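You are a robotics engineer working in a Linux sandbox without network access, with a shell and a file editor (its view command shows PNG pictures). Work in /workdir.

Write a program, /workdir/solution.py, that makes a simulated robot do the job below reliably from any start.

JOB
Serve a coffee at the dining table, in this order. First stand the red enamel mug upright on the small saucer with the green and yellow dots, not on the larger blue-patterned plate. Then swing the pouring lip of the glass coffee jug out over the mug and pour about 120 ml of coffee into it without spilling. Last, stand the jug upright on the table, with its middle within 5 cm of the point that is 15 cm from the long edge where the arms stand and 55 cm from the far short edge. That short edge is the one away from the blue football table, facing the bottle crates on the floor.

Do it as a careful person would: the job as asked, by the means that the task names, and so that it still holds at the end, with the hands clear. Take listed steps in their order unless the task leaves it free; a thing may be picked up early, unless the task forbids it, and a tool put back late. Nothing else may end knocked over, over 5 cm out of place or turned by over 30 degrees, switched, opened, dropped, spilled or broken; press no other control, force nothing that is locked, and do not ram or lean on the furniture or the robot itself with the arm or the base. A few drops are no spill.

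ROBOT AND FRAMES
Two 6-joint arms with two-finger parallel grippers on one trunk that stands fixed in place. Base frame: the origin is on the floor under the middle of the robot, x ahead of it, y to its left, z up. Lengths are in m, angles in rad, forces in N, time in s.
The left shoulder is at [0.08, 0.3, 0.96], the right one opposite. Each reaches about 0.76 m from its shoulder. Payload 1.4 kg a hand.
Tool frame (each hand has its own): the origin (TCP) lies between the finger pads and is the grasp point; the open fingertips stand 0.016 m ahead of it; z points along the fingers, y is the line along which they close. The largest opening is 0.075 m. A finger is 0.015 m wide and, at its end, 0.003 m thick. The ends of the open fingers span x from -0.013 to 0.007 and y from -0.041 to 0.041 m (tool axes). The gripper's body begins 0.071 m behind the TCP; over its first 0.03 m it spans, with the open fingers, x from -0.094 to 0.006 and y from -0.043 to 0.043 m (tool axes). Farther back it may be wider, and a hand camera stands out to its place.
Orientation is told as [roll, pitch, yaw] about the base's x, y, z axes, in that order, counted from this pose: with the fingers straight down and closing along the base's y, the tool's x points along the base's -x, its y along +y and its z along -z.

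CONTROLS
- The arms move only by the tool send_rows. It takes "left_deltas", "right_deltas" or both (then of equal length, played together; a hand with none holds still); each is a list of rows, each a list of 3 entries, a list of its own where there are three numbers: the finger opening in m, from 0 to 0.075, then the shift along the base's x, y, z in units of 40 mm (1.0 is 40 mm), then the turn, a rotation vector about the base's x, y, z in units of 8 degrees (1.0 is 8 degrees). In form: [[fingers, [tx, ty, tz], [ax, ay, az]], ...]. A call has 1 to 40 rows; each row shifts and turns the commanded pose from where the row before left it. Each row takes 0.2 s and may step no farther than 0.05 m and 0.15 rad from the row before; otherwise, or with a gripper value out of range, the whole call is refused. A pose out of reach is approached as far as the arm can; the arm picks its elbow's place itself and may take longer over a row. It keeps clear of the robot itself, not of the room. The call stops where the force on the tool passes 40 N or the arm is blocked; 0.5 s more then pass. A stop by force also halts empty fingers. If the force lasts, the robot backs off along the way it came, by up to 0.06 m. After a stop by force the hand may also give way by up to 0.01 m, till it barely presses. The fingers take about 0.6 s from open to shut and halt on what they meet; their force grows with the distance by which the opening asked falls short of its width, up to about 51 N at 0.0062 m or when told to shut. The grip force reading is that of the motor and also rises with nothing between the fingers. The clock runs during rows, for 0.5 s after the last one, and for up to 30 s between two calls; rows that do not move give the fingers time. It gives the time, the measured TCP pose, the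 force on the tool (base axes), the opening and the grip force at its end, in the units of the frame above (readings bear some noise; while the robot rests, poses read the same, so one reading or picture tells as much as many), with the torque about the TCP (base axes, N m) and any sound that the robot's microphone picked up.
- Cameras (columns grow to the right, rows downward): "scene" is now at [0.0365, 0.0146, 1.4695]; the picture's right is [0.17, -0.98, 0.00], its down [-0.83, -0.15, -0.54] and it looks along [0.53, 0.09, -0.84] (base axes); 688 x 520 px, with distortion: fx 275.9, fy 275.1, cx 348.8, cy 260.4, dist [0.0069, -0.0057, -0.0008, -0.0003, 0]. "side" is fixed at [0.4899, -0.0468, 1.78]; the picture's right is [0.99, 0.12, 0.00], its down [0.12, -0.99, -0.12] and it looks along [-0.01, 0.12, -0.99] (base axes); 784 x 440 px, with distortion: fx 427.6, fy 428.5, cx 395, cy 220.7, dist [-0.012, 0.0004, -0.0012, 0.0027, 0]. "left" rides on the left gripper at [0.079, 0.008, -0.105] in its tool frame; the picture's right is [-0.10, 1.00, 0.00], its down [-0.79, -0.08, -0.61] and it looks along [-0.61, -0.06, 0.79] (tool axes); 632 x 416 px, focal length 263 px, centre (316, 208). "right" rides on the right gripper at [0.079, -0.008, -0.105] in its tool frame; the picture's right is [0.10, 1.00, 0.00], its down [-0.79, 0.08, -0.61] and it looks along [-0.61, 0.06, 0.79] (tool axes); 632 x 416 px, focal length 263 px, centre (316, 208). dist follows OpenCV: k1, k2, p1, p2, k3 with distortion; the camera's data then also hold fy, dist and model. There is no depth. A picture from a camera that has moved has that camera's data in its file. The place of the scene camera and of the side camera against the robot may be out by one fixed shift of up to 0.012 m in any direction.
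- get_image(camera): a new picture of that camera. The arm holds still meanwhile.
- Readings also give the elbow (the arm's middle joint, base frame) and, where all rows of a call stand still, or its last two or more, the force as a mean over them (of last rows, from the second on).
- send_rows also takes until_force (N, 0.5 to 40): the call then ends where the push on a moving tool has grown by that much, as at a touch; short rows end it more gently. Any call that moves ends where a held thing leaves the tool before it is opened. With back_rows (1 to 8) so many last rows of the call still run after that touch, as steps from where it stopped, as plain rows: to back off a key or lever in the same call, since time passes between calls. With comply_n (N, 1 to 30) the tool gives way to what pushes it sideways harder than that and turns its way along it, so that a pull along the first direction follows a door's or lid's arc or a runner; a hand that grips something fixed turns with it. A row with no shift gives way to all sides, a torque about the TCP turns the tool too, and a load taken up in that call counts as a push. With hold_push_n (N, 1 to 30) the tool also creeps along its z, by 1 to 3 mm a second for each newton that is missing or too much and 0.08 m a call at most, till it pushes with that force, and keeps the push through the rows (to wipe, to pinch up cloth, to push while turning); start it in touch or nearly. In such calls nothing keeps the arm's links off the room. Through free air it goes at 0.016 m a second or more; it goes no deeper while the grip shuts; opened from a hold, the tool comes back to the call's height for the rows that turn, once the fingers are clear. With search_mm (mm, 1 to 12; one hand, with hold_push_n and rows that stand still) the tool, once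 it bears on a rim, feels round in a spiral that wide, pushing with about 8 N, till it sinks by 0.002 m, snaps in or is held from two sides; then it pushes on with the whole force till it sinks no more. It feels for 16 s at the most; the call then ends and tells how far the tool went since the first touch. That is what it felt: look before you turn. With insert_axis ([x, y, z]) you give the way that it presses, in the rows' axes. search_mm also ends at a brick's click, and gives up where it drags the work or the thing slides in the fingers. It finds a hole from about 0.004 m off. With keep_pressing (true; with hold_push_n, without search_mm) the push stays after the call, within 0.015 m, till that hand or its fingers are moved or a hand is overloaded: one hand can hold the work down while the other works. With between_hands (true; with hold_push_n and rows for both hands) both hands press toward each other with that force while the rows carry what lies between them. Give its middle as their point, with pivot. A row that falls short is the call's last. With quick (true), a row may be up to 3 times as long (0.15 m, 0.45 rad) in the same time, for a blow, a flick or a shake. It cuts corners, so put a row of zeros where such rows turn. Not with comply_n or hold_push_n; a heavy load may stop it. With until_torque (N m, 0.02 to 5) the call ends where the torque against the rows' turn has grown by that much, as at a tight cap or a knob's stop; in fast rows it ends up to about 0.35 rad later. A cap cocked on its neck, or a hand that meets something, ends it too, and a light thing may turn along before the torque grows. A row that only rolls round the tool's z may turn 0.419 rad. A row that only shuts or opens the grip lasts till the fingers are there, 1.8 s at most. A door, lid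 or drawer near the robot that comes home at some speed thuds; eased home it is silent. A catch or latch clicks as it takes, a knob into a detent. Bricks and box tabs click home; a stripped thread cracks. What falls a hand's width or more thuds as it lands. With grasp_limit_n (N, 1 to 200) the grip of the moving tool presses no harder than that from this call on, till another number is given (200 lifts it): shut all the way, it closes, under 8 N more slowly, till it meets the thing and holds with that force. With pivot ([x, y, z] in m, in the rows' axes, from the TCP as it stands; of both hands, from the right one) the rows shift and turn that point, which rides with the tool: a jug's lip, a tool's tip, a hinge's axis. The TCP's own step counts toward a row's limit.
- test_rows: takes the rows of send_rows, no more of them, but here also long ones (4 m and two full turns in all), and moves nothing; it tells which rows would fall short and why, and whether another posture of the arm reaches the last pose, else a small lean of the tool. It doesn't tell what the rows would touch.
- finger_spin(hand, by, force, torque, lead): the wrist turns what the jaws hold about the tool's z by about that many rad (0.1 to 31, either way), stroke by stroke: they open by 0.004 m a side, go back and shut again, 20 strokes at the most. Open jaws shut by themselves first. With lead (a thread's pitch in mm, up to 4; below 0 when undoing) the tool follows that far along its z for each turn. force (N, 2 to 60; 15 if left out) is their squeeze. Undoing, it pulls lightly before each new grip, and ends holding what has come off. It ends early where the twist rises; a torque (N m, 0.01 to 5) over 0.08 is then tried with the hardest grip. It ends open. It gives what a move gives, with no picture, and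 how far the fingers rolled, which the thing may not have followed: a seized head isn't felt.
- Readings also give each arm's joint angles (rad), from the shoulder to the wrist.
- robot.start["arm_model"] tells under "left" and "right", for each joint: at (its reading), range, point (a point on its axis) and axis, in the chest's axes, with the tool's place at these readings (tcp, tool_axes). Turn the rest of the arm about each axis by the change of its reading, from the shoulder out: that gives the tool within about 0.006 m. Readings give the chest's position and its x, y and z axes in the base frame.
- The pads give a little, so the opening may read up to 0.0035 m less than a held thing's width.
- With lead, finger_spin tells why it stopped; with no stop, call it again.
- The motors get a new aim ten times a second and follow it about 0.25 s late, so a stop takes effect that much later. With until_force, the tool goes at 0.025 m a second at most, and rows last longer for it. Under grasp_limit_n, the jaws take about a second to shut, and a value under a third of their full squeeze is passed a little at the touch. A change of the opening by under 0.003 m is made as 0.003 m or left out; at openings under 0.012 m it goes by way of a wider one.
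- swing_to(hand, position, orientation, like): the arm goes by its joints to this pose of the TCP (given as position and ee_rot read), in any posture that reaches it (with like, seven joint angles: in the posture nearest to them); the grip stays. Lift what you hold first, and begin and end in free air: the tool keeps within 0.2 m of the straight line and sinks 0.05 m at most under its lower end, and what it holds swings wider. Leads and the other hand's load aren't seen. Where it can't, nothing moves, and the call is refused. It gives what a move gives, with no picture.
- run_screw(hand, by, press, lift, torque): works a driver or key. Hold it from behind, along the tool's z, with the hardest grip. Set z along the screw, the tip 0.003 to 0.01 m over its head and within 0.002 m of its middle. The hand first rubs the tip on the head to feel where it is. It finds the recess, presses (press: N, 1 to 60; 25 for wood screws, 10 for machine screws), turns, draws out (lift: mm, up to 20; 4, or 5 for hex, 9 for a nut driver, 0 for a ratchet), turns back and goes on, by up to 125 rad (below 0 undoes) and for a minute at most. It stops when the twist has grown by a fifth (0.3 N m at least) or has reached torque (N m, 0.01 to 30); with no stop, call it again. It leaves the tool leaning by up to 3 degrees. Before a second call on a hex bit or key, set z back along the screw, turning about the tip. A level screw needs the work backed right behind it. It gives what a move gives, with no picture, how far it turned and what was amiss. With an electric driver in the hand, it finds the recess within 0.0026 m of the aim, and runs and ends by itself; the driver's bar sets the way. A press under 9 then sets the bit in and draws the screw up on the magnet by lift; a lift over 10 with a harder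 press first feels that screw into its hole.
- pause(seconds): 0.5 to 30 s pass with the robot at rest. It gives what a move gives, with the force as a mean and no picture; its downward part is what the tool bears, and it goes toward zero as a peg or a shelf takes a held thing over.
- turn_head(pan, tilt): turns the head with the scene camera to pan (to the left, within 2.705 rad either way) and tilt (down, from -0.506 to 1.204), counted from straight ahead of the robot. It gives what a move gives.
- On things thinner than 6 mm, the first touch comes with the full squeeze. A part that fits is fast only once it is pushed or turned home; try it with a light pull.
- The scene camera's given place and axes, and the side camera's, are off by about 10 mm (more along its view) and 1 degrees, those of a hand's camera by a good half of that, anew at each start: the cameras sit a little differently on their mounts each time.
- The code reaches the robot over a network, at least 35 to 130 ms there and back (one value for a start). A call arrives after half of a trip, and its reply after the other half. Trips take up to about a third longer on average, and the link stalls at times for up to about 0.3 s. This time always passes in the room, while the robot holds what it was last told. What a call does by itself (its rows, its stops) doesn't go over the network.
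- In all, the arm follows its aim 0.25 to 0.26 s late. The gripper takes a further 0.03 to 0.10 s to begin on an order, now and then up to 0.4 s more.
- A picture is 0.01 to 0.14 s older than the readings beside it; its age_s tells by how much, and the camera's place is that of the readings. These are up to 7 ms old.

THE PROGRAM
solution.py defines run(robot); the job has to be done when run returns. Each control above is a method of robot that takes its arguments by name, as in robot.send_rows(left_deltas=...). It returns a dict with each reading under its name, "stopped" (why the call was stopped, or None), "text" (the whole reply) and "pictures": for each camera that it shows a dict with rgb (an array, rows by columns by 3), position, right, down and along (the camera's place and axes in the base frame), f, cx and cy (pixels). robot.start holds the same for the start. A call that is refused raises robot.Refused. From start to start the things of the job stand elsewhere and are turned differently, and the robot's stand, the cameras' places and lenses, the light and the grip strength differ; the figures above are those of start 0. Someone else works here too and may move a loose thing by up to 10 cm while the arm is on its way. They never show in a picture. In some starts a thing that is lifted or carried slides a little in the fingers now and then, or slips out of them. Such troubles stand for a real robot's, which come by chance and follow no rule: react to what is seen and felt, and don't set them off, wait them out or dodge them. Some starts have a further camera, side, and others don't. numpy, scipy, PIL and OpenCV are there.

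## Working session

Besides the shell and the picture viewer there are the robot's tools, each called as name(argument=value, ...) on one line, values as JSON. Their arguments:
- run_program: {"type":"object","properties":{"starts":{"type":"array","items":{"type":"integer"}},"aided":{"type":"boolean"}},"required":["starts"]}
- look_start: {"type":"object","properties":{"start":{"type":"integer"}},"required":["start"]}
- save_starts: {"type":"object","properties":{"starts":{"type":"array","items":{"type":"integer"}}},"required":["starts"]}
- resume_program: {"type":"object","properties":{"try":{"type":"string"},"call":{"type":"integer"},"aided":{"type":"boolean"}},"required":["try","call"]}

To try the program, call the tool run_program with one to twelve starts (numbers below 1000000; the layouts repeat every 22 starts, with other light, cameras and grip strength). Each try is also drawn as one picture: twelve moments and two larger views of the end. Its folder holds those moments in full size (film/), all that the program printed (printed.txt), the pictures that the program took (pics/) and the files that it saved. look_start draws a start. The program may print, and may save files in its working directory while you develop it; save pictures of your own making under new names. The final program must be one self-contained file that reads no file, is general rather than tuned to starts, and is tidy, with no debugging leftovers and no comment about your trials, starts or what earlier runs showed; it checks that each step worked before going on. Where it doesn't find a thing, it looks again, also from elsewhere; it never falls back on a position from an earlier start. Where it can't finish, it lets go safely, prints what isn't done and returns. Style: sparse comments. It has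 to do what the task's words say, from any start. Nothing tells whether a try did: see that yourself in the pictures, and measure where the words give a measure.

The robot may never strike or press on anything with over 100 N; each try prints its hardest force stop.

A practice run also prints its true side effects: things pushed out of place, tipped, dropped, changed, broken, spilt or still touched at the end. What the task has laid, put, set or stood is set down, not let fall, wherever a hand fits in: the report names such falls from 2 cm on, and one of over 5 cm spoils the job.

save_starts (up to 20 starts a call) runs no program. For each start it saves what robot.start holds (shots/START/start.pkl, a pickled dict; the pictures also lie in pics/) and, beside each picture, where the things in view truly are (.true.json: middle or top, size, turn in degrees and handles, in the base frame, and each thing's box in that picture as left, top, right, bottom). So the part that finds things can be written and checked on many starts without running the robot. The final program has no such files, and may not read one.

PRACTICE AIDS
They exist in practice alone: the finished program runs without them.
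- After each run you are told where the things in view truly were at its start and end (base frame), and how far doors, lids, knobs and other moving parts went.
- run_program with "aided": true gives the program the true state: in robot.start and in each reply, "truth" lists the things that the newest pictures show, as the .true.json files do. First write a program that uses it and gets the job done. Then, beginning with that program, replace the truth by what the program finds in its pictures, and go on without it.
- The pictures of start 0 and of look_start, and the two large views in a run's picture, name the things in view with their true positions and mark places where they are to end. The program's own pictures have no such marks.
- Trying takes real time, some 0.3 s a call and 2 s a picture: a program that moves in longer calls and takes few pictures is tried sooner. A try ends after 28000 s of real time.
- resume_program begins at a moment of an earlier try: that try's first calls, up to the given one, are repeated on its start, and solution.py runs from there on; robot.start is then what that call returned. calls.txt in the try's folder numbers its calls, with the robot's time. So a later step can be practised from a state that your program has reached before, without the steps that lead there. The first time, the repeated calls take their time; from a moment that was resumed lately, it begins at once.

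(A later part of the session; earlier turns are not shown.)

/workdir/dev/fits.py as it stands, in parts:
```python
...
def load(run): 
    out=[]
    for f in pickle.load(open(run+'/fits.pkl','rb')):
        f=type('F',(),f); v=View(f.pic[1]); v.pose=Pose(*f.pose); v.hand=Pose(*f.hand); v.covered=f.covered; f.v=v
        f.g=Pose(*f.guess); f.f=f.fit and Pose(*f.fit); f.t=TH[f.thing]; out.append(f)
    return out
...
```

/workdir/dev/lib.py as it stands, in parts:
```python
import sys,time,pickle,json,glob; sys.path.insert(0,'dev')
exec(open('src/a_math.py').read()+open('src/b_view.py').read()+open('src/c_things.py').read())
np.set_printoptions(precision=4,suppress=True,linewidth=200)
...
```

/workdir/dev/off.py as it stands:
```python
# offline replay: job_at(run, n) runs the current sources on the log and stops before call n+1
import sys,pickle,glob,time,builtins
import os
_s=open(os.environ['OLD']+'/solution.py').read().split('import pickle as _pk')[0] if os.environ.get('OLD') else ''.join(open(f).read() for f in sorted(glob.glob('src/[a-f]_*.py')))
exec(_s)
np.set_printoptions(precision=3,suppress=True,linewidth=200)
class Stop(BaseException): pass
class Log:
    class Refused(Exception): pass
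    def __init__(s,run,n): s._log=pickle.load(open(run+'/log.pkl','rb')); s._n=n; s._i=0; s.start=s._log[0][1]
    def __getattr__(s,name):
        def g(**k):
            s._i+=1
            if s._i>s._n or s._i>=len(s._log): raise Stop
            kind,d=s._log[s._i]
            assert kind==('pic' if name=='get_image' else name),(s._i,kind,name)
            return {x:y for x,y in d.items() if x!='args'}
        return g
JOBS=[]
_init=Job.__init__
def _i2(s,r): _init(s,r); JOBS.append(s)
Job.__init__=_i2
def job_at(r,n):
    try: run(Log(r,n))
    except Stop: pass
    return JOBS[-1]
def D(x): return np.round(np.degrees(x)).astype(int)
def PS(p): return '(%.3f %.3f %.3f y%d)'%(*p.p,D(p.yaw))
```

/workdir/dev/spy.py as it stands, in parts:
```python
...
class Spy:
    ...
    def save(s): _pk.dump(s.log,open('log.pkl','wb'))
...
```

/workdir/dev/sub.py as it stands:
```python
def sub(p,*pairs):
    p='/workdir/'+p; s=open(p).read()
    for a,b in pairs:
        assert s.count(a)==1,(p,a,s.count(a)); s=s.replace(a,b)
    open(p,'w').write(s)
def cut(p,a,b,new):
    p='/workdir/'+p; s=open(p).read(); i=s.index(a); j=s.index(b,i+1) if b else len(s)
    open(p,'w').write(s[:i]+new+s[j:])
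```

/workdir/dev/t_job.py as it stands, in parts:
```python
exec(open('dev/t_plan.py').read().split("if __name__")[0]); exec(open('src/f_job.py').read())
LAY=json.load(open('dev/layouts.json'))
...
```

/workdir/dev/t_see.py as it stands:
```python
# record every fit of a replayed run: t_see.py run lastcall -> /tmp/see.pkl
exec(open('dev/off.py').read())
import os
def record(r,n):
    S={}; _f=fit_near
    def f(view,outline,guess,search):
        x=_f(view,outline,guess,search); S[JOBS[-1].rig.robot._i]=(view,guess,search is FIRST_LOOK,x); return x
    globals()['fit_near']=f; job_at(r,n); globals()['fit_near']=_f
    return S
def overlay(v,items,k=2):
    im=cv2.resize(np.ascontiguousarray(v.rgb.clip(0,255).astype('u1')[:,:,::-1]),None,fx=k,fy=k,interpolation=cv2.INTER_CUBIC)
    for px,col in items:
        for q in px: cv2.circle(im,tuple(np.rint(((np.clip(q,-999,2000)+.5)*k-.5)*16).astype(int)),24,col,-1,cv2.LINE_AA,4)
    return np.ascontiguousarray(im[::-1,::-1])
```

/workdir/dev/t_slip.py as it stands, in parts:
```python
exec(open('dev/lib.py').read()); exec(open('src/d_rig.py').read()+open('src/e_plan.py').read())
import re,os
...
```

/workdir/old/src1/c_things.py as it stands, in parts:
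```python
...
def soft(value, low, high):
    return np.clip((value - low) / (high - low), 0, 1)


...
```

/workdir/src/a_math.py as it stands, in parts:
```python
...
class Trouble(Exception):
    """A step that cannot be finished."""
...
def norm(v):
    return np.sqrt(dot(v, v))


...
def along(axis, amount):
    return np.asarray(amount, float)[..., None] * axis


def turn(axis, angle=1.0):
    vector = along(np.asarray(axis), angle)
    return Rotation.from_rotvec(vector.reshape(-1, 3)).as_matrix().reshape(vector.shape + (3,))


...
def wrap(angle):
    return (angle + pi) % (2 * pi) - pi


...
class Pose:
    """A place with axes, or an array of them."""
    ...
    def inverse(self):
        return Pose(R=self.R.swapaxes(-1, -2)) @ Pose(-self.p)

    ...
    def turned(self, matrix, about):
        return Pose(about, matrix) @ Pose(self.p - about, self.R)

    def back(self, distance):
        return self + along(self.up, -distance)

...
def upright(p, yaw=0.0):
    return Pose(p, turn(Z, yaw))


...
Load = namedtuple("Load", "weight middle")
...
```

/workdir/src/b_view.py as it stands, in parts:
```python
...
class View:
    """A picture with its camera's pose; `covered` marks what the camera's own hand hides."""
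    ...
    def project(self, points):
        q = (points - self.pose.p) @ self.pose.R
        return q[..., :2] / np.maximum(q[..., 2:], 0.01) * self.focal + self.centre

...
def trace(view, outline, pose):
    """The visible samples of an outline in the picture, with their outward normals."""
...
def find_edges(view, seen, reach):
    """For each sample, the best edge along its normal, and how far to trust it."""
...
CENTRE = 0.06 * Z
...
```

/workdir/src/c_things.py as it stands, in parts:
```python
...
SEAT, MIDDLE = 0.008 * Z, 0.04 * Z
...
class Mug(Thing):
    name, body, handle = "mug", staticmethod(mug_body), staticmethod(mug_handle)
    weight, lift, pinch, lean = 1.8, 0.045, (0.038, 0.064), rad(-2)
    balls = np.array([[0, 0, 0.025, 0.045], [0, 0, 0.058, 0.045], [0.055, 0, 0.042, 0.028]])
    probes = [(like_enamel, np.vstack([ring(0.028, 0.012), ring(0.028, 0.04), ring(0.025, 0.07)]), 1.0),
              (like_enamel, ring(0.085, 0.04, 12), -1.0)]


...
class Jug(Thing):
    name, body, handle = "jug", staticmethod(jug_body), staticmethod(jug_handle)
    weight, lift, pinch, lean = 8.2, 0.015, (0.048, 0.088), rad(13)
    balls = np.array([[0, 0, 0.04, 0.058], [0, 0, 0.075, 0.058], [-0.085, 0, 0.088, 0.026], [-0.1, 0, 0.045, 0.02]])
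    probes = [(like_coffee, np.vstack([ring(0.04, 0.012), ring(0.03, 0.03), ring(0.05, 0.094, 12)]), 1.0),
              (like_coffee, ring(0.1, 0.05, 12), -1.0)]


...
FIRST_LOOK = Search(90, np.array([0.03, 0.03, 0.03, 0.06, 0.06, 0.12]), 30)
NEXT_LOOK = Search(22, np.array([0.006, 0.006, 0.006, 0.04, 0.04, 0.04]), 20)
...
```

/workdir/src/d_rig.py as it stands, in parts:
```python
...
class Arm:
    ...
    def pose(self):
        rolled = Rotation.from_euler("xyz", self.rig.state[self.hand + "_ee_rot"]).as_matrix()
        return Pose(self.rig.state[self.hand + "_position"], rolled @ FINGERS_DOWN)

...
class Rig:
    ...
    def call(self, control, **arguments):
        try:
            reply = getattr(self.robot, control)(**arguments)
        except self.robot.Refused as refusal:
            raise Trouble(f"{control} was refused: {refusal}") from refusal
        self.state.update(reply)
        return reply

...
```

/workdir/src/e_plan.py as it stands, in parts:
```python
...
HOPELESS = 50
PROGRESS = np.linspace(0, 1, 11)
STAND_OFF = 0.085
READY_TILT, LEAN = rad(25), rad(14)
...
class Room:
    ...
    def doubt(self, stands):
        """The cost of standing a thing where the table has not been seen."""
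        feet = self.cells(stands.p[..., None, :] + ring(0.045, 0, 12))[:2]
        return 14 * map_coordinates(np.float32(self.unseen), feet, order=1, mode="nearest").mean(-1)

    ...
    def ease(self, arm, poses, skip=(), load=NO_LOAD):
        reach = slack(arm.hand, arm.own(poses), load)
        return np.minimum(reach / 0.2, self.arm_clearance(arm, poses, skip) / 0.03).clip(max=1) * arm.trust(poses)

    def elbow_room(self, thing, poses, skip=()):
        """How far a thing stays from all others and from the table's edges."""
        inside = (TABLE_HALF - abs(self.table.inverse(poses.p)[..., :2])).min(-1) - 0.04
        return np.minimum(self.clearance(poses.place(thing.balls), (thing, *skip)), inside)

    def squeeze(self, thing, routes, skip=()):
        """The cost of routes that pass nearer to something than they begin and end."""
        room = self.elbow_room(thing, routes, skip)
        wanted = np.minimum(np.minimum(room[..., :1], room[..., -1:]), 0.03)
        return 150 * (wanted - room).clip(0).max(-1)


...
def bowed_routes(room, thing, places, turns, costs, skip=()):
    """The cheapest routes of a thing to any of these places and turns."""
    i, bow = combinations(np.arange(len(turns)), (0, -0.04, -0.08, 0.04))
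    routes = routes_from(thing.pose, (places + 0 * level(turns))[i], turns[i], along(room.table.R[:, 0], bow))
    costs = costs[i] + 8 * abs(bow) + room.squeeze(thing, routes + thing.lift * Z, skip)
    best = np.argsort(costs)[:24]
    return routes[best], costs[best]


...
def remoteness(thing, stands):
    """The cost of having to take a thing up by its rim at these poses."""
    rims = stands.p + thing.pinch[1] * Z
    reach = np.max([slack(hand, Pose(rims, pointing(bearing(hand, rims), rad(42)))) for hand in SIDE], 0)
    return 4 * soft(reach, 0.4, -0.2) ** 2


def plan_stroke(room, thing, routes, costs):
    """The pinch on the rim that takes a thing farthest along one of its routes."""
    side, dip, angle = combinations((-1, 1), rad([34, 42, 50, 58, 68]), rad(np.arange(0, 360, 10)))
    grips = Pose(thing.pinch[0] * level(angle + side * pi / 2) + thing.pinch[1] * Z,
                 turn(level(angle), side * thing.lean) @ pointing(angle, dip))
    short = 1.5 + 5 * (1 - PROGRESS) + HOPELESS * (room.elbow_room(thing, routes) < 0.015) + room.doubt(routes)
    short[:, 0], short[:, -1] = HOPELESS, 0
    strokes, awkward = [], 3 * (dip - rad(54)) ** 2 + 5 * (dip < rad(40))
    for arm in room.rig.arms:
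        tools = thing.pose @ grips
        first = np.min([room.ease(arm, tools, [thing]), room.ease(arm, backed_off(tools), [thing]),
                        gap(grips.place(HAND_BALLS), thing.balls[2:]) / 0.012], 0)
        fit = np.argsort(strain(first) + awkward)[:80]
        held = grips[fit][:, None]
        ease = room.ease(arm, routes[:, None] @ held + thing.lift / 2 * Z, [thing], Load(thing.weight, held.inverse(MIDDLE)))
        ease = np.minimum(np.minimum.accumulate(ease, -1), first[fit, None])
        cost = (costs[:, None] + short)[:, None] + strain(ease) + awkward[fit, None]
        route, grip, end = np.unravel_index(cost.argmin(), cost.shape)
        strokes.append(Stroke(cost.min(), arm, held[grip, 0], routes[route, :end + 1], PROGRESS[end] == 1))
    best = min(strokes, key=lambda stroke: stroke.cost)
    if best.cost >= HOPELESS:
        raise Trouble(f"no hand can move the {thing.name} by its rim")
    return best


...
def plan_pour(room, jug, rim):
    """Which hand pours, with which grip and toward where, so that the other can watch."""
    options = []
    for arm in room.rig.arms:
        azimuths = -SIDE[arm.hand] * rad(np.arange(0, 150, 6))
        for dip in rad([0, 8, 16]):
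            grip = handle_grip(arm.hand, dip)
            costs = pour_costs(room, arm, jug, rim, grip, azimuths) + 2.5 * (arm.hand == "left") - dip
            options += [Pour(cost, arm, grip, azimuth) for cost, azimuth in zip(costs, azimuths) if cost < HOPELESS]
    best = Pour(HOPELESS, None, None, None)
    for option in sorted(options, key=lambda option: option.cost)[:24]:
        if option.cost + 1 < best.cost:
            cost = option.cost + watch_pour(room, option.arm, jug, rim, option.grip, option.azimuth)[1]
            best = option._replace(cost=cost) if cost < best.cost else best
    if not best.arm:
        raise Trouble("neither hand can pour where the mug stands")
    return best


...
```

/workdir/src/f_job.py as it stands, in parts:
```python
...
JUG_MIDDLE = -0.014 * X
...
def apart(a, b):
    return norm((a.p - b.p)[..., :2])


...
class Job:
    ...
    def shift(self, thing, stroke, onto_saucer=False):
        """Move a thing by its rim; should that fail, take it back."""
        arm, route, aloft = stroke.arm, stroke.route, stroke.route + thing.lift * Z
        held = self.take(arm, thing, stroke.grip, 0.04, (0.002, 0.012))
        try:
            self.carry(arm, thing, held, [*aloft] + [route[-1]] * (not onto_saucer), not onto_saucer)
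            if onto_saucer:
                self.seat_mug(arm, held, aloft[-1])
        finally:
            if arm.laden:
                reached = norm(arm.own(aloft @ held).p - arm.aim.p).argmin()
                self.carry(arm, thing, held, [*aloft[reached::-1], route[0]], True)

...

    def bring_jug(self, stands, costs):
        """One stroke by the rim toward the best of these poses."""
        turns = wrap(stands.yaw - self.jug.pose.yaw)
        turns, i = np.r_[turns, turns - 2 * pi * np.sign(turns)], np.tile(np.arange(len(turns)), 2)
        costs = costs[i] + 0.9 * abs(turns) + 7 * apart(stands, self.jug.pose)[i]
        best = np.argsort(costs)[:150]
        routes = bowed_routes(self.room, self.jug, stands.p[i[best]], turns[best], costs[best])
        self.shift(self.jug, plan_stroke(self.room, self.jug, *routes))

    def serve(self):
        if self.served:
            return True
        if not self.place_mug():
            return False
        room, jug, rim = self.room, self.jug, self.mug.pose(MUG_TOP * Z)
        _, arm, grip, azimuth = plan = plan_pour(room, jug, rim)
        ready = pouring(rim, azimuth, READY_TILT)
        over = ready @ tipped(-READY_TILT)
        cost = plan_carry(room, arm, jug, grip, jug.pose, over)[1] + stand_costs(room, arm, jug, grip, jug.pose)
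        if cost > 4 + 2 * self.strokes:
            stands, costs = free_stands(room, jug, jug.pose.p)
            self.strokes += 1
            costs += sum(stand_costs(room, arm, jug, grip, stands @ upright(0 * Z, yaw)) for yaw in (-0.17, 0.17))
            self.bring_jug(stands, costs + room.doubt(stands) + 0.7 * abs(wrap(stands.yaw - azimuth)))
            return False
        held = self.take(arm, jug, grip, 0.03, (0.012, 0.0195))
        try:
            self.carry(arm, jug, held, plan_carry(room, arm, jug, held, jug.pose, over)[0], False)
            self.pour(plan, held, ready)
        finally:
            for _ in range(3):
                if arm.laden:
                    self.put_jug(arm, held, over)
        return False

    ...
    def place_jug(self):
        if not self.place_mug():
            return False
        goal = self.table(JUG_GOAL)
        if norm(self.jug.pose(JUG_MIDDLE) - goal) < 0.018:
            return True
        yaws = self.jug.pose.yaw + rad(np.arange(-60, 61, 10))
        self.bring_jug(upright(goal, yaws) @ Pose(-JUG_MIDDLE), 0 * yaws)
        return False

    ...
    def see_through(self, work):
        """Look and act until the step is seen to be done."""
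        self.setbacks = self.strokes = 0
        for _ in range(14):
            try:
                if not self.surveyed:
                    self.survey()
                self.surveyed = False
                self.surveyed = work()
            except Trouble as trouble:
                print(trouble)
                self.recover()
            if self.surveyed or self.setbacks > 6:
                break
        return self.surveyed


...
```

```bash
cd /workdir && cat > /tmp/p.py <<'EOF'
exec(open('/workdir/dev/sub.py').read())
sub('src/e_plan.py',
 ("rad(np.arange(0, 150, 6))","rad(np.arange(0, 150, 3))"),
 ("+ 2.5 * (arm.hand == \"left\") - dip","+ 3.5 * (arm.hand == \"left\") - dip"),
 ("key=lambda option: option.cost)[:24]","key=lambda option: option.cost)[:32]"),
 ("""    short = 1.5 + 5 * (1 - PROGRESS) + HOPELESS * (room.elbow_room(thing, routes) < 0.015) + room.doubt(routes)
""","""    short = 1.5 + 5 * (1 - PROGRESS) + room.doubt(routes) + remoteness(thing, routes)
    short += HOPELESS * (room.elbow_room(thing, routes) < 0.015)
"""),
 ("""        ease = room.ease(arm, routes[:, None] @ held + thing.lift / 2 * Z, [thing], Load(thing.weight, held.inverse(MIDDLE)))
""","""        ease = room.ease(arm, (routes + LIFT * Z)[:, None] @ held, [thing], Load(thing.weight, held.inverse(MIDDLE)))
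"""),
 ("""    best = min(strokes, key=lambda stroke: stroke.cost)
    if best.cost >= HOPELESS:
        raise Trouble(f"no hand can move the {thing.name} by its rim")
    return best
""","""    return min(strokes, key=lambda stroke: stroke.cost)
"""),
 ("STAND_OFF = 0.085","STAND_OFF, LIFT = 0.085, 0.016"),
 ("room.squeeze(thing, routes + thing.lift * Z, skip)","room.squeeze(thing, routes + LIFT * Z, skip)"))
sub('src/c_things.py',
 ("weight, lift, pinch, lean = 1.8, 0.045, ","weight, pinch, lean = 1.8, "),
 ("weight, lift, pinch, lean = 8.2, 0.015, ","weight, pinch, lean = 8.2, "))
sub('src/f_job.py',
 ('''        """Move a thing by its rim; should that fail, take it back."""
        arm, route, aloft = stroke.arm, stroke.route, stroke.route + thing.lift * Z
''','''        """Move a thing by its rim, low over the table; should that fail, take it back."""
        if stroke.cost >= HOPELESS:
            raise Trouble(f"no hand can move the {thing.name} by its rim")
        arm, route = stroke.arm, stroke.route
        aloft = route + along(Z, LIFT + 0.029 * onto_saucer * soft(apart(route, self.saucer.pose), 0.2, 0.14))
'''),
 ('''    def bring_jug(self, stands, costs):''','''    def jug_stroke(self, stands, costs):'''),
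 ('''        self.shift(self.jug, plan_stroke(self.room, self.jug, *routes))''','''        return plan_stroke(self.room, self.jug, *routes)'''),
 ('''            self.strokes += 1
            costs += sum''','''            costs += sum'''),
 ('''            self.bring_jug(stands, costs + room.doubt(stands) + 0.7 * abs(wrap(stands.yaw - azimuth)))
            return False
''','''            costs += room.doubt(stands) + remoteness(jug, stands) + 0.7 * abs(wrap(stands.yaw - azimuth))
            stroke = self.jug_stroke(stands, costs)
            if stroke.cost < HOPELESS or cost >= HOPELESS:
                self.shift(jug, stroke)
                self.strokes += 1
                return False
'''),
 ('''        self.bring_jug(upright(goal, yaws) @ Pose(-JUG_MIDDLE), 0 * yaws)''','''        self.shift(self.jug, self.jug_stroke(upright(goal, yaws) @ Pose(-JUG_MIDDLE), 0 * yaws))'''),
 ("range(14)","range(20)"),("self.setbacks > 6","self.setbacks > 9"))
EOF
python3 /tmp/p.py && grep -n "\.lift" src/*.py dev/hook.py; python3 dev/t_job.py 2>&1 | cut -c1-120 | grep -v "carry"; sed -n '/\[5[0-9] /,/\[9[0-9] /p' runs/060_start32/trace.txt | cut -c1-160
```

```text
== 10 mug (0.63 0.31 -30) sau (0.54 0.09 0) jug (0.56 -0.19 162)
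  shift mug left cost 0.2 dip 50 head 8 -> (0.54 0.09 -15) True 0.9s
  shift jug right cost 3.0 dip 48 head 77 -> (0.62 -0.07 130) True 0.9s
  pour right cost 2.9 az 63 dip 0 watch 1.2 at 107 el 47 d 0.41
== 11 mug (0.47 0.28 -18) sau (0.43 0.09 0) jug (0.61 -0.19 -129)
  shift mug left cost 0.3 dip 50 head -16 -> (0.43 0.09 42) True 0.8s
  shift jug right cost 3.2 dip 41 head 60 -> (0.61 -0.19 110) True 1.2s
  pour right cost 0.9 az 75 dip 7 watch 1.0 at 110 el 47 d 0.35
== 13 mug (0.51 0.32 126) sau (0.52 -0.01 0) jug (0.51 -0.31 120)
  shift mug left cost 0.3 dip 50 head -52 -> (0.52 -0.01 171) True 0.9s
  shift jug right cost 2.0 dip 48 head 75 -> (0.62 -0.19 110) True 1.4s
  pour right cost 1.4 az 63 dip 7 watch 1.4 at 106 el 47 d 0.41
== 17 mug (0.62 0.18 -135) sau (0.54 -0.02 0) jug (0.50 -0.27 -165)
  shift mug left cost 0.2 dip 50 head -17 -> (0.54 -0.02 -165) True 1.0s
  shift jug right cost 4.0 dip 48 head 80 -> (0.59 -0.19 110) True 1.4s
  pour right cost 2.3 az 60 dip 7 watch 2.3 at 86 el 47 d 0.41
== 19 mug (0.59 0.17 -99) sau (0.46 -0.15 0) jug (0.57 -0.43 87)
  shift mug left cost 0.4 dip 50 head 29 -> (0.46 -0.15 -174) True 0.9s
  pour right cost 1.7 az 54 dip 7 watch 1.8 at 72 el 47 d 0.41
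== 2 mug (0.54 0.26 -174) sau (0.58 -0.09 0) jug (0.69 -0.27 0)
  shift mug left cost 0.1 dip 42 head -26 -> (0.58 -0.09 -174) True 0.9s
  shift jug right cost 1.4 dip 41 head -9 -> (0.69 -0.27 50) True 1.4s
  pour right cost 4.0 az 54 dip 7 watch 3.5 at 83 el 47 d 0.41
== 20 mug (0.52 -0.02 0) sau (0.50 -0.18 0) jug (0.48 -0.49 -99)
  shift mug right cost 0.0 dip 50 head -12 -> (0.50 -0.18 0) True 0.9s
  shift jug right cost 8.1 dip 56 head -99 -> (0.59 -0.38 71) False 2.2s
  shift jug right cost 1.1 dip 48 head 16 -> (0.65 -0.42 80) True 2.3s
  pour right cost 2.9 az 48 dip 7 watch 2.9 at 73 el 47 d 0.41
== 3 mug (0.68 0.27 141) sau (0.55 -0.03 0) jug (0.51 -0.27 -63)
  shift mug left cost 0.2 dip 50 head -47 -> (0.55 -0.03 171) True 0.9s
  shift jug right cost 7.8 dip 48 head -68 -> (0.63 -0.21 67) False 1.4s
  shift jug right cost 1.0 dip 41 head 39 -> (0.69 -0.21 60) True 1.8s
  pour right cost 2.5 az 60 dip 7 watch 2.3 at 86 el 47 d 0.41
== 4 mug (0.63 0.45 -60) sau (0.53 0.20 0) jug (0.66 -0.08 168)
  shift mug left cost 0.3 dip 50 head -2 -> (0.53 0.20 -15) True 0.8s
  shift jug right cost 3.1 dip 41 head -13 -> (0.57 -0.16 -110) True 2.0s
  pour left cost 9.2 az -45 dip 7 watch 5.8 at -83 el 47 d 0.41
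== 5 mug (0.52 0.32 -48) sau (0.55 0.12 0) jug (0.60 -0.14 144)
  shift mug left cost 0.3 dip 50 head 10 -> (0.55 0.12 -3) True 0.8s
  shift jug right cost 5.4 dip 41 head -47 -> (0.55 -0.14 -85) False 1.6s
  pour left cost 6.9 az -51 dip 7 watch 3.5 at -80 el 47 d 0.41
== 6 mug (0.61 0.31 24) sau (0.52 0.09 0) jug (0.54 -0.20 -123)
  shift mug left cost 0.1 dip 50 head 12 -> (0.52 0.09 9) True 0.8s
  shift jug right cost 6.6 dip 41 head 76 -> (0.62 -0.06 141) False 1.0s
  pour right cost 3.0 az 63 dip 0 watch 1.3 at 105 el 47 d 0.41
  shift jug right cost 2.5 dip 41 head 11 -> (0.60 -0.26 10) True 0.7s
== 9 mug (0.59 0.40 51) sau (0.58 0.11 0) jug (0.67 -0.13 135)
  shift mug left cost 0.3 dip 50 head 39 -> (0.58 0.11 6) True 0.8s
  shift jug right cost 6.6 dip 41 head -26 -> (0.60 -0.19 -138) False 1.4s
  shift jug right cost 1.2 dip 48 head -43 -> (0.60 -0.19 -90) True 1.5s
  pour left cost 8.2 az -51 dip 7 watch 4.5 at -82 el 47 d 0.41
== 0 mug (0.48 0.27 -42) sau (0.52 0.03 0) jug (0.70 -0.16 33)
  shift mug left cost 0.5 dip 50 head -44 -> (0.52 0.03 33) True 0.7s
  pour right cost 1.6 az 66 dip 7 watch 1.4 at 109 el 47 d 0.41
[51 88s]   see jug q0.59 [2 0 1] y0 t2.4
[55 92s]   see jug q0.50 [ 1  1 -1] y0 t2.3
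[58 94s]   see jug q0.49 [1 0 0] y0 t1.7
[60 96s]   see jug q0.48 [-1 -4  0] y2 t1.5
[60 96s] took jug right w 0.0068 off [-3 -7  2] [ 1.  0. -2.] offset [ 0 -6 -6]
[63 108s] carried right w 0.0356 err [ 3  3 -5] [ 0.  0. -0.] gap 6 F [5.8, 2.1, 0.0]
[65 112s] survey mug(0.550 0.084 0.768 y-12 t0) saucer(0.545 0.084 0.760 y0 t0) jug(0.649 -0.083 0.760 y117 t0) goal [ 0.634 -0.312] depth 41.2
[65 112s] plan right cost 3.6 az 60 dip 0
[67 121s]   see jug q0.46 [ -7 -24   3] y6 t1.5
[70 124s]   see jug q0.35 [ 17  22 -17] y-6 t2.0
[70 124s] >>> the jug has shifted
[73 133s] survey mug(0.550 0.084 0.768 y-12 t0) saucer(0.545 0.084 0.760 y0 t0) jug(0.648 -0.083 0.760 y117 t0) goal [ 0.634 -0.312] depth 41.3
[73 133s] plan right cost 3.6 az 60 dip 0
[75 142s]   see jug q0.43 [ -8 -27   4] y4 t1.5
[79 146s]   see jug q0.40 [ 18  23 -18] y-5 t1.7
[79 146s] >>> the jug has shifted
[82 155s] survey mug(0.550 0.084 0.768 y-12 t0) saucer(0.545 0.084 0.760 y0 t0) jug(0.648 -0.083 0.760 y117 t0) goal [ 0.634 -0.312] depth 41.3
[82 155s] plan right cost 3.6 az 60 dip 0
[82 155s] shift jug right cost 5.3 dip 41 head 48 -> (0.696 -0.180 0.760 y95 t0) False
[84 162s]   see jug q0.59 [ -5  -7 -11] y1 t3.2
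[88 167s]   see jug q0.61 [2 0 2] y0 t2.9
[92 171s]   see jug q0.55 [2 1 0] y-1 t2.8
```

```bash
cd /workdir && cat dev/wv.py; cat dev/t_handle4.py | head -40; ls -la /tmp/jugfits*
```

```text
import sys,pickle; import numpy as np
from PIL import Image, ImageDraw
# crops of the watcher's last pictures around the mug: wv.py n runs...
import re
n=int(sys.argv[1]); rows=[]
for run in sys.argv[2:]:
    L=pickle.load(open(run+'/log.pkl','rb'))
    tr=[l for l in open(run+'/trace.txt') if 'survey' in l][-1]
    m=re.search(r'mug\(([-\d.]+) ([-\d.]+)',tr); p=np.array([float(m[1]),float(m[2]),0.79])
    idx=[int(re.match(r'\[(\d+)',l)[1]) for l in open(run+'/trace.txt') if '  ml ' in l][-n:]
    row=[]
    for i in idx:
        P=list(L[i][1]['pictures'].values())[0]; d=p-np.array(P['position']); z=d@P['along']
        u=P['cx']+P['f']*(d@P['right'])/z; v=P['cy']+P['f']*(d@P['down'])/z
        im=Image.fromarray(np.uint8(P['rgb'])).crop((int(u-105),int(v-105),int(u+105),int(v+105))).rotate(180).resize((380,380),Image.BICUBIC)
        ImageDraw.Draw(im).text((3,3),run[5:]+' %d'%i,fill=(255,255,0)); row.append(im)
    rows+=row
c=4 if n in(1,2,4) else 3; M=Image.new('RGB',(380*c,380*((len(rows)+c-1)//c)))
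for i,t in enumerate(rows): M.paste(t,(380*(i%c),380*(i//c)))
M.save('v/a.png')
exec(open('dev/t_handle2.py').read().split("if __name__=='__main__':\n  H")[0])
for k,scale in eval(sys.argv[1]):
    body,outline=variant(k,scale); R={}; bad=[]; W=[]
    for d in F:
        f=fit_near(d['view'],body if d['kind']=='watch' else outline,d['guess'],FIRST_LOOK if d['first'] else NEXT_LOOK)
        pt={'handle':BAR,'held':BAR,'rim':0.09*Z,'watch':JUG_LIP}[d['kind']]; mv=1e3*(f.pose(pt)-d['fit'].pose(pt))
        R.setdefault(d['kind'],[]).append((f.quality,d['fit'].quality,min(norm(mv),10)))
        if norm(mv)>8 and d['kind'] in('handle','rim'): bad.append('%s%s:%d q%.2f/%.2f %s'%(d['kind'][0],d['run'][-2:],d['call'],f.quality,d['fit'].quality,np.round(mv).astype(int)))
        if d['kind']=='watch' and d['truth']: W.append((d['first'],np.degrees(f.pose.tilt)-d['truth']['tilt']))
    print(k,scale,*['%s q%.2f/%.2f min %.2f mv %.1f;'%(n,*np.mean(v,0)[:2],np.min(v,0)[0],np.mean(v,0)[2]) for n,v in R.items()])
    W=np.array(W); print('   tilt err first %.1f+-%.1f later %.1f+-%.1f'%tuple(f(W[W[:,0]==i,1]) for i in(1,0) for f in(np.mean,np.std)),*bad,flush=True)
-rw-r--r-- 1 agent agent 289079934 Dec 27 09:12 /tmp/jugfits_053_start20.pkl
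-rw-r--r-- 1 agent agent 270688630 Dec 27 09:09 /tmp/jugfits_055_start29.pkl
-rw-r--r-- 1 agent agent 248592399 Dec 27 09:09 /tmp/jugfits_055_start35.pkl
```

```bash
cd /workdir && cat > dev/vs.py <<'EOF'
# vs.py run call... : replays with the run's own code and draws guess (left) and fit (right) of each see at these calls
import sys,os; os.environ['OLD']=sys.argv[1]
exec(open('dev/off.py').read())
from PIL import Image, ImageDraw
calls=list(map(int,sys.argv[2:])); ims=[]
def draw(view,outline,pose,centre,label):
    c=view.project(centre); n=int(min(420,0.26*view.focal[0]/norm(centre-view.pose.p))); k=560/n; u0,v0=int(c[0]-n/2),int(c[1]-n/2)
    im=Image.fromarray(np.uint8(np.clip(255*(view.rgb/255)**0.8,0,255))).crop((u0,v0,u0+n,v0+n)).resize((560,560),Image.BICUBIC); d=ImageDraw.Draw(im)
    s=trace(view,outline,pose)
    if len(s.points):
        e,w=find_edges(view,s,2)
        for p,nn,t in zip(s.pixels,s.normals,w):
            q=(p+0.5-[u0,v0])*k; d.ellipse([q[0]-1.5,q[1]-1.5,q[0]+1.5,q[1]+1.5],fill=(0,255,0) if t>0.5 else (255,0,255))
    im=im.rotate(180) if view.rgb.shape[1]==632 else im; ImageDraw.Draw(im).text((3,3),label,fill=(255,255,0)); return im
_f=fit_near
def fit_near(v,o,g,s):
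    f=_f(v,o,g,s); i=JOBS[-1].rig.robot._i
    if i in calls: ims.extend([draw(v,o,g,g(CENTRE),'%d guess'%i),draw(v,o,f.pose or g,g(CENTRE),'q%.2f'%f.quality)])
    return f
job_at(sys.argv[1],max(calls))
M=Image.new('RGB',(1120,560*len(ims)//2))
for i,im in enumerate(ims): M.paste(im,(560*(i%2),560*(i//2)))
M.save('v/a.png')
EOF
python3 dev/vs.py runs/060_start32 67 70
```

```text
the mug has been moved
the jug has shifted
```

View /workdir/v/a.png

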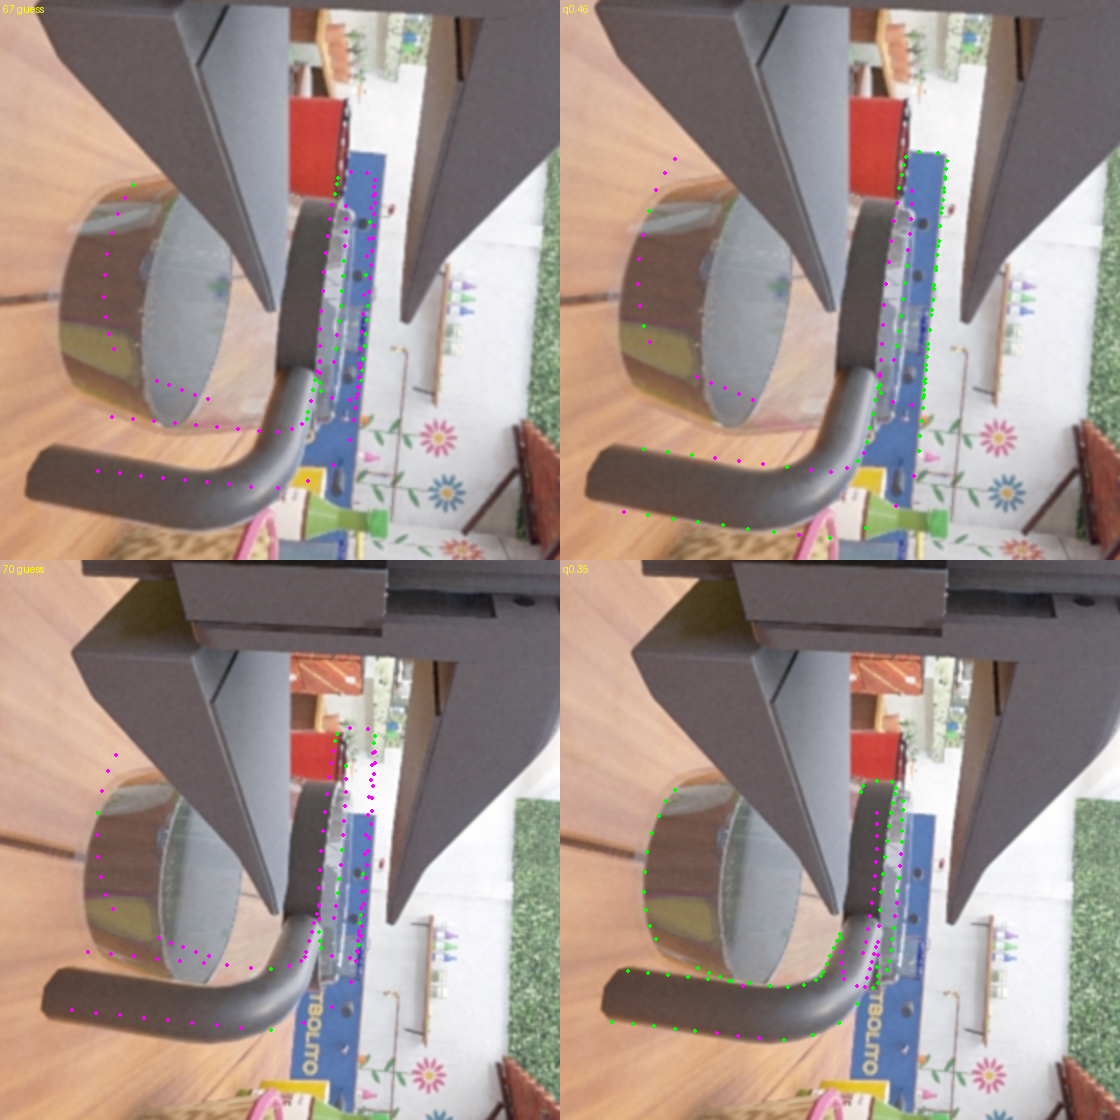

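```bash
cd /workdir && cat dev/t_handle.py; cat dev/t_handle2.py | head -30; df -h /tmp /workdir | tail -2; free -g | head -2
```

```text
exec(open('dev/t_see.py').read())
F=sum((pickle.load(open(f,'rb')) for f in sorted(glob.glob('/tmp/jugfits_*.pkl'))),[])
for d in F: d['view'].rgb=d['view'].rgb.astype(np.float32)
J=Jug()
def thorough(d,n=150,outline=None):
    rng=np.random.default_rng(1); v=d['view']; outline=outline or J.outline; fits=[]
    for _ in range(n):
        g=d['fit'].pose; c=g(CENTRE); s=g.turned(turn(rng.normal(size=3)*[.05,.05,.08]),c)+rng.normal(size=3)*0.006+0.12*rng.normal()*(c-v.pose.p)
        fits.append(refine([v],outline,s,FIRST_LOOK.spread,(12,9,6,4,3,2,2)))
    return sorted(fits,key=lambda f:-f.quality)
BAR=np.array([-0.075,0,ROD_Z])
if __name__=='__main__' and len(sys.argv)==1:
  for d in F:
    if d['kind']=='handle' and d['first']:
        fs=thorough(d,60); b=fs[0]; far=[f for f in fs if f.pose and norm(f.pose(BAR)-b.pose(BAR))>0.01]
        print(d['run'],d['call'],'q%.2f'%d['fit'].quality,'best q%.2f'%b.quality,'moved',np.round(1e3*(b.pose(BAR)-d['fit'].pose(BAR))),'rival q%.2f'%(far[0].quality if far else 0))
exec(open('dev/t_handle.py').read().split("if __name__")[0])
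import os
_jb,_jh=jug_body,jug_handle
def variant(k,scale):
    """black samples get the marker tint; k = chroma weight"""
    global shade
    def shade(rgb,tints):
        black=(tints[...,0]==tints[...,1])
        return dot(rgb,tints)+black*k*3*tints[...,0]*np.ptp(rgb,axis=-1)
    def body(eye):
        o=_jb(eye); 
        if scale: o[:64,3]=-scale/3
        return o
    def handle(eye):
        o=_jh(eye)
        if scale: o[:,3]=-scale/3
        return o
    return body,lambda eye:np.vstack([body(eye),handle(eye)])
if __name__=='__main__':
  H=[d for d in F if d['kind']=='handle' and d['first']]
  for k,scale in eval(sys.argv[1]):
    body,outline=variant(k,scale); row=[]; bad=[]
    for d in H:
        fs=[f for f in thorough(d,70,outline) if f.pose]; b=fs[0]; far=[f for f in fs if norm(f.pose(BAR)-b.pose(BAR))>0.01]
        mv=b.pose(BAR)-d['fit'].pose(BAR)
        if d['run']=='055_start32' and d['call']<100 or norm(mv)>0.006: bad.append('%s:%d q%.2f %s'%(d['run'][-2:],d['call'],b.quality,np.round(1e3*mv)))
        else: row.append((b.quality,b.quality-far[0].quality,norm(mv)*1e3))
    row=np.array(row); print(k,scale,'mean',row.mean(0),'min',row.min(0)[:2],*bad,flush=True)
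/dev/vda        252G  8.7G   73G  11% /
/dev/vda        252G  8.7G   73G  11% /
               total        used        free      shared  buff/cache   available
Mem:               3           0           3           0           0           3
```

```bash
cd /workdir && rm /tmp/jugfits_*; mkdir -p /tmp/takes && cat > dev/c_takes.py <<'EOF'
# collects the looks of every take of a run, with the run's own code
import sys,os; run_=sys.argv[1]; os.environ['OLD']=run_
exec(open('dev/off.py').read())
OUT=[]; _f=fit_near; _t=Job.take; cur=None
pk=lambda p:(np.array(p.p),np.array(p.R))
def fit_near(v,o,g,s):
    f=_f(v,o,g,s)
    if cur is not None and f.pose: cur['looks'].append(dict(call=JOBS[-1].rig.robot._i,rgb=np.uint8(np.rint(v.rgb)),cov=np.packbits(v.covered),focal=v.focal,centre=v.centre,pose=pk(v.pose),guess=pk(g),fit=pk(f.pose),q=f.quality))
    return f
def take(j,arm,thing,grip,opening,widths):
    global cur
    cur=dict(run=run_[5:],thing=thing.name,handle=widths[0]>0.01,hand=arm.hand,grip=pk(grip),looks=[],ok=False); OUT.append(cur)
    try: r=_t(j,arm,thing,grip,opening,widths); cur['ok']=True; return r
    finally: cur=None
Job.take=take
print=lambda *a:0
job_at(run_,10**6)
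pickle.dump(OUT,open('/tmp/takes/%s.pkl'%run_[5:],'wb'))
EOF
time (ls -d runs/053_* runs/055_* runs/060_* | xargs -P2 -n1 python3 dev/c_takes.py); du -sh /tmp/takes
```

```text
227M	/tmp/takesTraceback (most recent call last):
  File "<string>", line 1337, in serve
  File "<string>", line 1387, in pour
  File "<string>", line 790, in move
  File "<string>", line 767, in send
  File "<string>", line 838, in call
  File "<string>", line 16, in g
AssertionError: (78, 'pic', 'send_rows')

During handling of the above exception, another exception occurred:

Traceback (most recent call last):
  File "/workdir/dev/c_takes.py", line 17, in <module>
    job_at(run_,10**6)
    ~~~~~~^^^^^^^^^^^^
  File "<string>", line 24, in job_at
  File "<string>", line 1473, in run
  File "<string>", line 1460, in see_through
  File "<string>", line 1341, in serve
  File "<string>", line 1425, in put_jug
  File "<string>", line 1209, in travel
  File "<string>", line 790, in move
  File "<string>", line 767, in send
  File "<string>", line 838, in call
  File "<string>", line 16, in g
AssertionError: (81, 'pic', 'send_rows')
Traceback (most recent call last):
  File "<string>", line 1337, in serve
  File "<string>", line 1387, in pour
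  File "<string>", line 790, in move
  File "<string>", line 767, in send
  File "<string>", line 838, in call
  File "<string>", line 16, in g
AssertionError: (78, 'pic', 'send_rows')

During handling of the above exception, another exception occurred:

Traceback (most recent call last):
  File "/workdir/dev/c_takes.py", line 17, in <module>
    job_at(run_,10**6)
    ~~~~~~^^^^^^^^^^^^
  File "<string>", line 24, in job_at
  File "<string>", line 1473, in run
  File "<string>", line 1460, in see_through
  File "<string>", line 1341, in serve
  File "<string>", line 1425, in put_jug
  File "<string>", line 1209, in travel
  File "<string>", line 790, in move
  File "<string>", line 767, in send
  File "<string>", line 838, in call
  File "<string>", line 16, in g
AssertionError: (81, 'pic', 'send_rows')
Traceback (most recent call last):
  File "<string>", line 1337, in serve
  File "<string>", line 1387, in pour
  File "<string>", line 790, in move
  File "<string>", line 767, in send
  File "<string>", line 838, in call
  File "<string>", line 16, in g
AssertionError: (78, 'pic', 'send_rows')

During handling of the above exception, another exception occurred:

Traceback (most recent call last):
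  File "/workdir/dev/c_takes.py", line 17, in <module>
    job_at(run_,10**6)
    ~~~~~~^^^^^^^^^^^^
  File "<string>", line 24, in job_at
  File "<string>", line 1473, in run
  File "<string>", line 1460, in see_through
  File "<string>", line 1341, in serve
  File "<string>", line 1425, in put_jug
  File "<string>", line 1209, in travel
  File "<string>", line 790, in move
  File "<string>", line 767, in send
  File "<string>", line 838, in call
  File "<string>", line 16, in g
AssertionError: (81, 'pic', 'send_rows')
Traceback (most recent call last):
  File "<string>", line 1337, in serve
  File "<string>", line 1387, in pour
  File "<string>", line 790, in move
  File "<string>", line 767, in send
  File "<string>", line 838, in call
  File "<string>", line 16, in g
AssertionError: (101, 'pic', 'send_rows')

During handling of the above exception, another exception occurred:

Traceback (most recent call last):
  File "/workdir/dev/c_takes.py", line 17, in <module>
    job_at(run_,10**6)
    ~~~~~~^^^^^^^^^^^^
  File "<string>", line 24, in job_at
  File "<string>", line 1473, in run
  File "<string>", line 1460, in see_through
  File "<string>", line 1341, in serve
  File "<string>", line 1425, in put_jug
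  File "<string>", line 1209, in travel
  File "<string>", line 790, in move
  File "<string>", line 767, in send
  File "<string>", line 838, in call
  File "<string>", line 16, in g
AssertionError: (104, 'pic', 'send_rows')
Traceback (most recent call last):
  File "<string>", line 1337, in serve
  File "<string>", line 1387, in pour
  File "<string>", line 790, in move
  File "<string>", line 767, in send
  File "<string>", line 838, in call
  File "<string>", line 16, in g
AssertionError: (248, 'pic', 'send_rows')

During handling of the above exception, another exception occurred:

Traceback (most recent call last):
  File "/workdir/dev/c_takes.py", line 17, in <module>
    job_at(run_,10**6)
    ~~~~~~^^^^^^^^^^^^
  File "<string>", line 24, in job_at
  File "<string>", line 1473, in run
  File "<string>", line 1460, in see_through
  File "<string>", line 1341, in serve
  File "<string>", line 1425, in put_jug
  File "<string>", line 1209, in travel
  File "<string>", line 790, in move
  File "<string>", line 767, in send
  File "<string>", line 838, in call
  File "<string>", line 16, in g
AssertionError: (251, 'pic', 'send_rows')
Traceback (most recent call last):
  File "<string>", line 1337, in serve
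  File "<string>", line 1387, in pour
  File "<string>", line 790, in move
  File "<string>", line 767, in send
  File "<string>", line 838, in call
  File "<string>", line 16, in g
AssertionError: (81, 'pic', 'send_rows')

During handling of the above exception, another exception occurred:

Traceback (most recent call last):
  File "/workdir/dev/c_takes.py", line 17, in <module>
    job_at(run_,10**6)
    ~~~~~~^^^^^^^^^^^^
  File "<string>", line 24, in job_at
  File "<string>", line 1473, in run
  File "<string>", line 1460, in see_through
  File "<string>", line 1341, in serve
  File "<string>", line 1425, in put_jug
  File "<string>", line 1209, in travel
  File "<string>", line 790, in move
  File "<string>", line 767, in send
  File "<string>", line 838, in call
  File "<string>", line 16, in g
AssertionError: (84, 'pic', 'send_rows')
Traceback (most recent call last):
  File "<string>", line 1337, in serve
  File "<string>", line 1387, in pour
  File "<string>", line 790, in move
  File "<string>", line 767, in send
  File "<string>", line 838, in call
  File "<string>", line 16, in g
AssertionError: (78, 'pic', 'send_rows')

During handling of the above exception, another exception occurred:

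Traceback (most recent call last):
  File "/workdir/dev/c_takes.py", line 17, in <module>
    job_at(run_,10**6)
    ~~~~~~^^^^^^^^^^^^
  File "<string>", line 24, in job_at
  File "<string>", line 1473, in run
  File "<string>", line 1460, in see_through
  File "<string>", line 1341, in serve
  File "<string>", line 1425, in put_jug
  File "<string>", line 1209, in travel
  File "<string>", line 790, in move
  File "<string>", line 767, in send
  File "<string>", line 838, in call
  File "<string>", line 16, in g
AssertionError: (81, 'pic', 'send_rows')
Traceback (most recent call last):
  File "<string>", line 1337, in serve
  File "<string>", line 1387, in pour
  File "<string>", line 790, in move
  File "<string>", line 767, in send
  File "<string>", line 838, in call
  File "<string>", line 16, in g
AssertionError: (84, 'pic', 'send_rows')

During handling of the above exception, another exception occurred:

Traceback (most recent call last):
  File "/workdir/dev/c_takes.py", line 17, in <module>
    job_at(run_,10**6)
    ~~~~~~^^^^^^^^^^^^
  File "<string>", line 24, in job_at
  File "<string>", line 1473, in run
  File "<string>", line 1460, in see_through
  File "<string>", line 1341, in serve
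  File "<string>", line 1425, in put_jug
  File "<string>", line 1209, in travel
  File "<string>", line 790, in move
  File "<string>", line 767, in send
  File "<string>", line 838, in call
  File "<string>", line 16, in g
AssertionError: (87, 'pic', 'send_rows')
Traceback (most recent call last):
  File "<string>", line 1337, in serve
  File "<string>", line 1387, in pour
  File "<string>", line 790, in move
  File "<string>", line 767, in send
  File "<string>", line 838, in call
  File "<string>", line 16, in g
AssertionError: (136, 'pic', 'send_rows')

During handling of the above exception, another exception occurred:

Traceback (most recent call last):
  File "/workdir/dev/c_takes.py", line 17, in <module>
    job_at(run_,10**6)
    ~~~~~~^^^^^^^^^^^^
  File "<string>", line 24, in job_at
  File "<string>", line 1473, in run
  File "<string>", line 1460, in see_through
  File "<string>", line 1341, in serve
  File "<string>", line 1425, in put_jug
  File "<string>", line 1209, in travel
  File "<string>", line 790, in move
  File "<string>", line 767, in send
  File "<string>", line 838, in call
  File "<string>", line 16, in g
AssertionError: (139, 'pic', 'send_rows')
Traceback (most recent call last):
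  File "<string>", line 1337, in serve
  File "<string>", line 1387, in pour
  File "<string>", line 790, in move
  File "<string>", line 767, in send
  File "<string>", line 838, in call
  File "<string>", line 16, in g
AssertionError: (159, 'pic', 'send_rows')

During handling of the above exception, another exception occurred:

Traceback (most recent call last):
  File "/workdir/dev/c_takes.py", line 17, in <module>
    job_at(run_,10**6)
    ~~~~~~^^^^^^^^^^^^
  File "<string>", line 24, in job_at
  File "<string>", line 1473, in run
  File "<string>", line 1460, in see_through
  File "<string>", line 1341, in serve
  File "<string>", line 1425, in put_jug
  File "<string>", line 1209, in travel
  File "<string>", line 790, in move
  File "<string>", line 767, in send
  File "<string>", line 838, in call
  File "<string>", line 16, in g
AssertionError: (162, 'pic', 'send_rows')

real	4m54.331s
user	8m38.931s
sys	0m26.902s
```

```bash
cd /workdir && python3 - <<'EOF'
exec(open('/workdir/dev/sub.py').read())
sub('dev/off.py',("""            kind,d=s._log[s._i]
""","""            while s._log[s._i][0]=='pic' and (name!='get_image' or s._log[s._i][1]['args']!=k): s._i+=1
            kind,d=s._log[s._i]
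"""))
EOF
time (for r in runs/055_*; do [ -f /tmp/takes/$(basename $r).pkl ] || echo $r; done | xargs -P2 -n1 python3 dev/c_takes.py 2>&1 | tail -3); ls /tmp/takes | wc -l
cat > dev/t_takes.py <<'EOF'
exec(open('dev/off.py').read())
def V(d):
    v=View.__new__(View); v.rgb=d['rgb'].astype(np.float32); v.covered=np.unpackbits(d['cov']).reshape(v.rgb.shape[:2]); v.focal=d['focal']; v.centre=d['centre']; v.pose=Pose(*d['pose']); return v
T=sum((pickle.load(open(f,'rb')) for f in sorted(glob.glob('/tmp/takes/*.pkl'))),[])
mm=lambda v:np.round(1e3*np.asarray(v)).astype(int)
H=[t for t in T if t['handle']]; R=[t for t in T if t['thing']=='jug' and not t['handle']]; M=[t for t in T if t['thing']=='mug']
def chain_eval(takes,outline,label='',seeds=(0,),show=True):
    """runs the looks of each take in a chain; reports jumps between looks at the grip point"""
    Q=[];J=[];bad=[];E=[]
    for t in takes:
        g=Pose(*t['grip'])
        for seed in seeds:
            dice=np.random.default_rng(seed); seen=Pose(*t['looks'][0]['guess'])
            if seed: seen=seen.turned(turn(dice.normal(size=3)*[.02,.02,.05]),seen(CENTRE))+0.008*dice.normal(size=3)
            q=[];j=[]
            for i,d in enumerate(t['looks'][:5 if not seed else 2]):
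                f=fit_near(V(d),outline,seen,NEXT_LOOK if i else FIRST_LOOK)
                if not f.pose: q.append(0); j.append(99); break
                q.append(f.quality); j.append(1e3*norm((f.pose@g).p-(seen@g).p)); seen=f.pose
            if len(q)==5: Q.append(q); J.append(j); E.append(1e3*((seen@g).p-(Pose(*d['fit'])@g).p)@(seen@g).R)
            lim=np.array([99,22,15.5,11,12])[:len(j)]
            if len(q)>1 and ((np.array(j)>0.75*lim).any() or q[0]<0.38 or min(q)<0.3): bad.append('%s:%d s%d q%s j%s'%(t['run'],t['looks'][0]['call'],seed,np.round(q,2),np.round(j)))
    Q,J=np.array(Q),np.array(J); print(label,len(Q),'q',Q.mean(0).round(2),'min',Q.min(0).round(2),'jump',J.mean(0).round(1),'bad',len(bad),'shift',np.mean(E,0).round(1),np.std(E,0).round(1),flush=True)
    if show: print(*['     '+b for b in bad],sep='\n',flush=True)
for a in sys.argv[1:]: exec(a)
EOF
time python3 dev/t_takes.py "print(len(H),len(R),len(M)); chain_eval(H,Jug().outline,'now',(0,1,2))"
```

```text
24
36 40 34
now 32 q [0.53 0.52 0.47 0.45 0.4 ] min [0.47 0.42 0.41 0.35 0.3 ] jump [19.1  4.5  2.8  3.2  4.2] bad 15 shift [-0.3  0.7  1.6] [1.2 3.6 6.8]
     055_start32:59 s0 q[0.53 0.5  0.51 0.43 0.53] j[20.  1.  3.  5. 10.]
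     055_start32:77 s2 q[0.37 0.43] j[36.  3.]
     055_start32:89 s1 q[0.36 0.5 ] j[26.  6.]
     055_start32:89 s2 q[0.34 0.  ] j[55. 99.]
     055_start40:71 s2 q[0.3  0.46] j[46. 51.]
     060_start32:67 s0 q[0.45 0.35] j[15. 24.]
     060_start32:67 s1 q[0.45 0.35] j[29. 27.]
     060_start32:67 s2 q[0.24 0.31] j[92.  2.]
     060_start32:75 s0 q[0.43 0.4 ] j[22. 29.]
     060_start32:75 s1 q[0.4  0.29] j[27.  6.]
     060_start32:75 s2 q[0.4  0.28] j[26.  2.]
     060_start32:104 s2 q[0.32 0.46] j[31. 14.]
     060_start36:101 s2 q[0.29 0.33] j[41.  8.]
     060_start36:121 s1 q[0.26 0.35] j[41.  2.]
     060_start36:121 s2 q[0.37 0.44] j[14. 10.]
real	2m13.761s
user	3m50.321s
sys	0m12.259s

real	2m35.976s
user	2m31.966s
sys	0m1.649s
```

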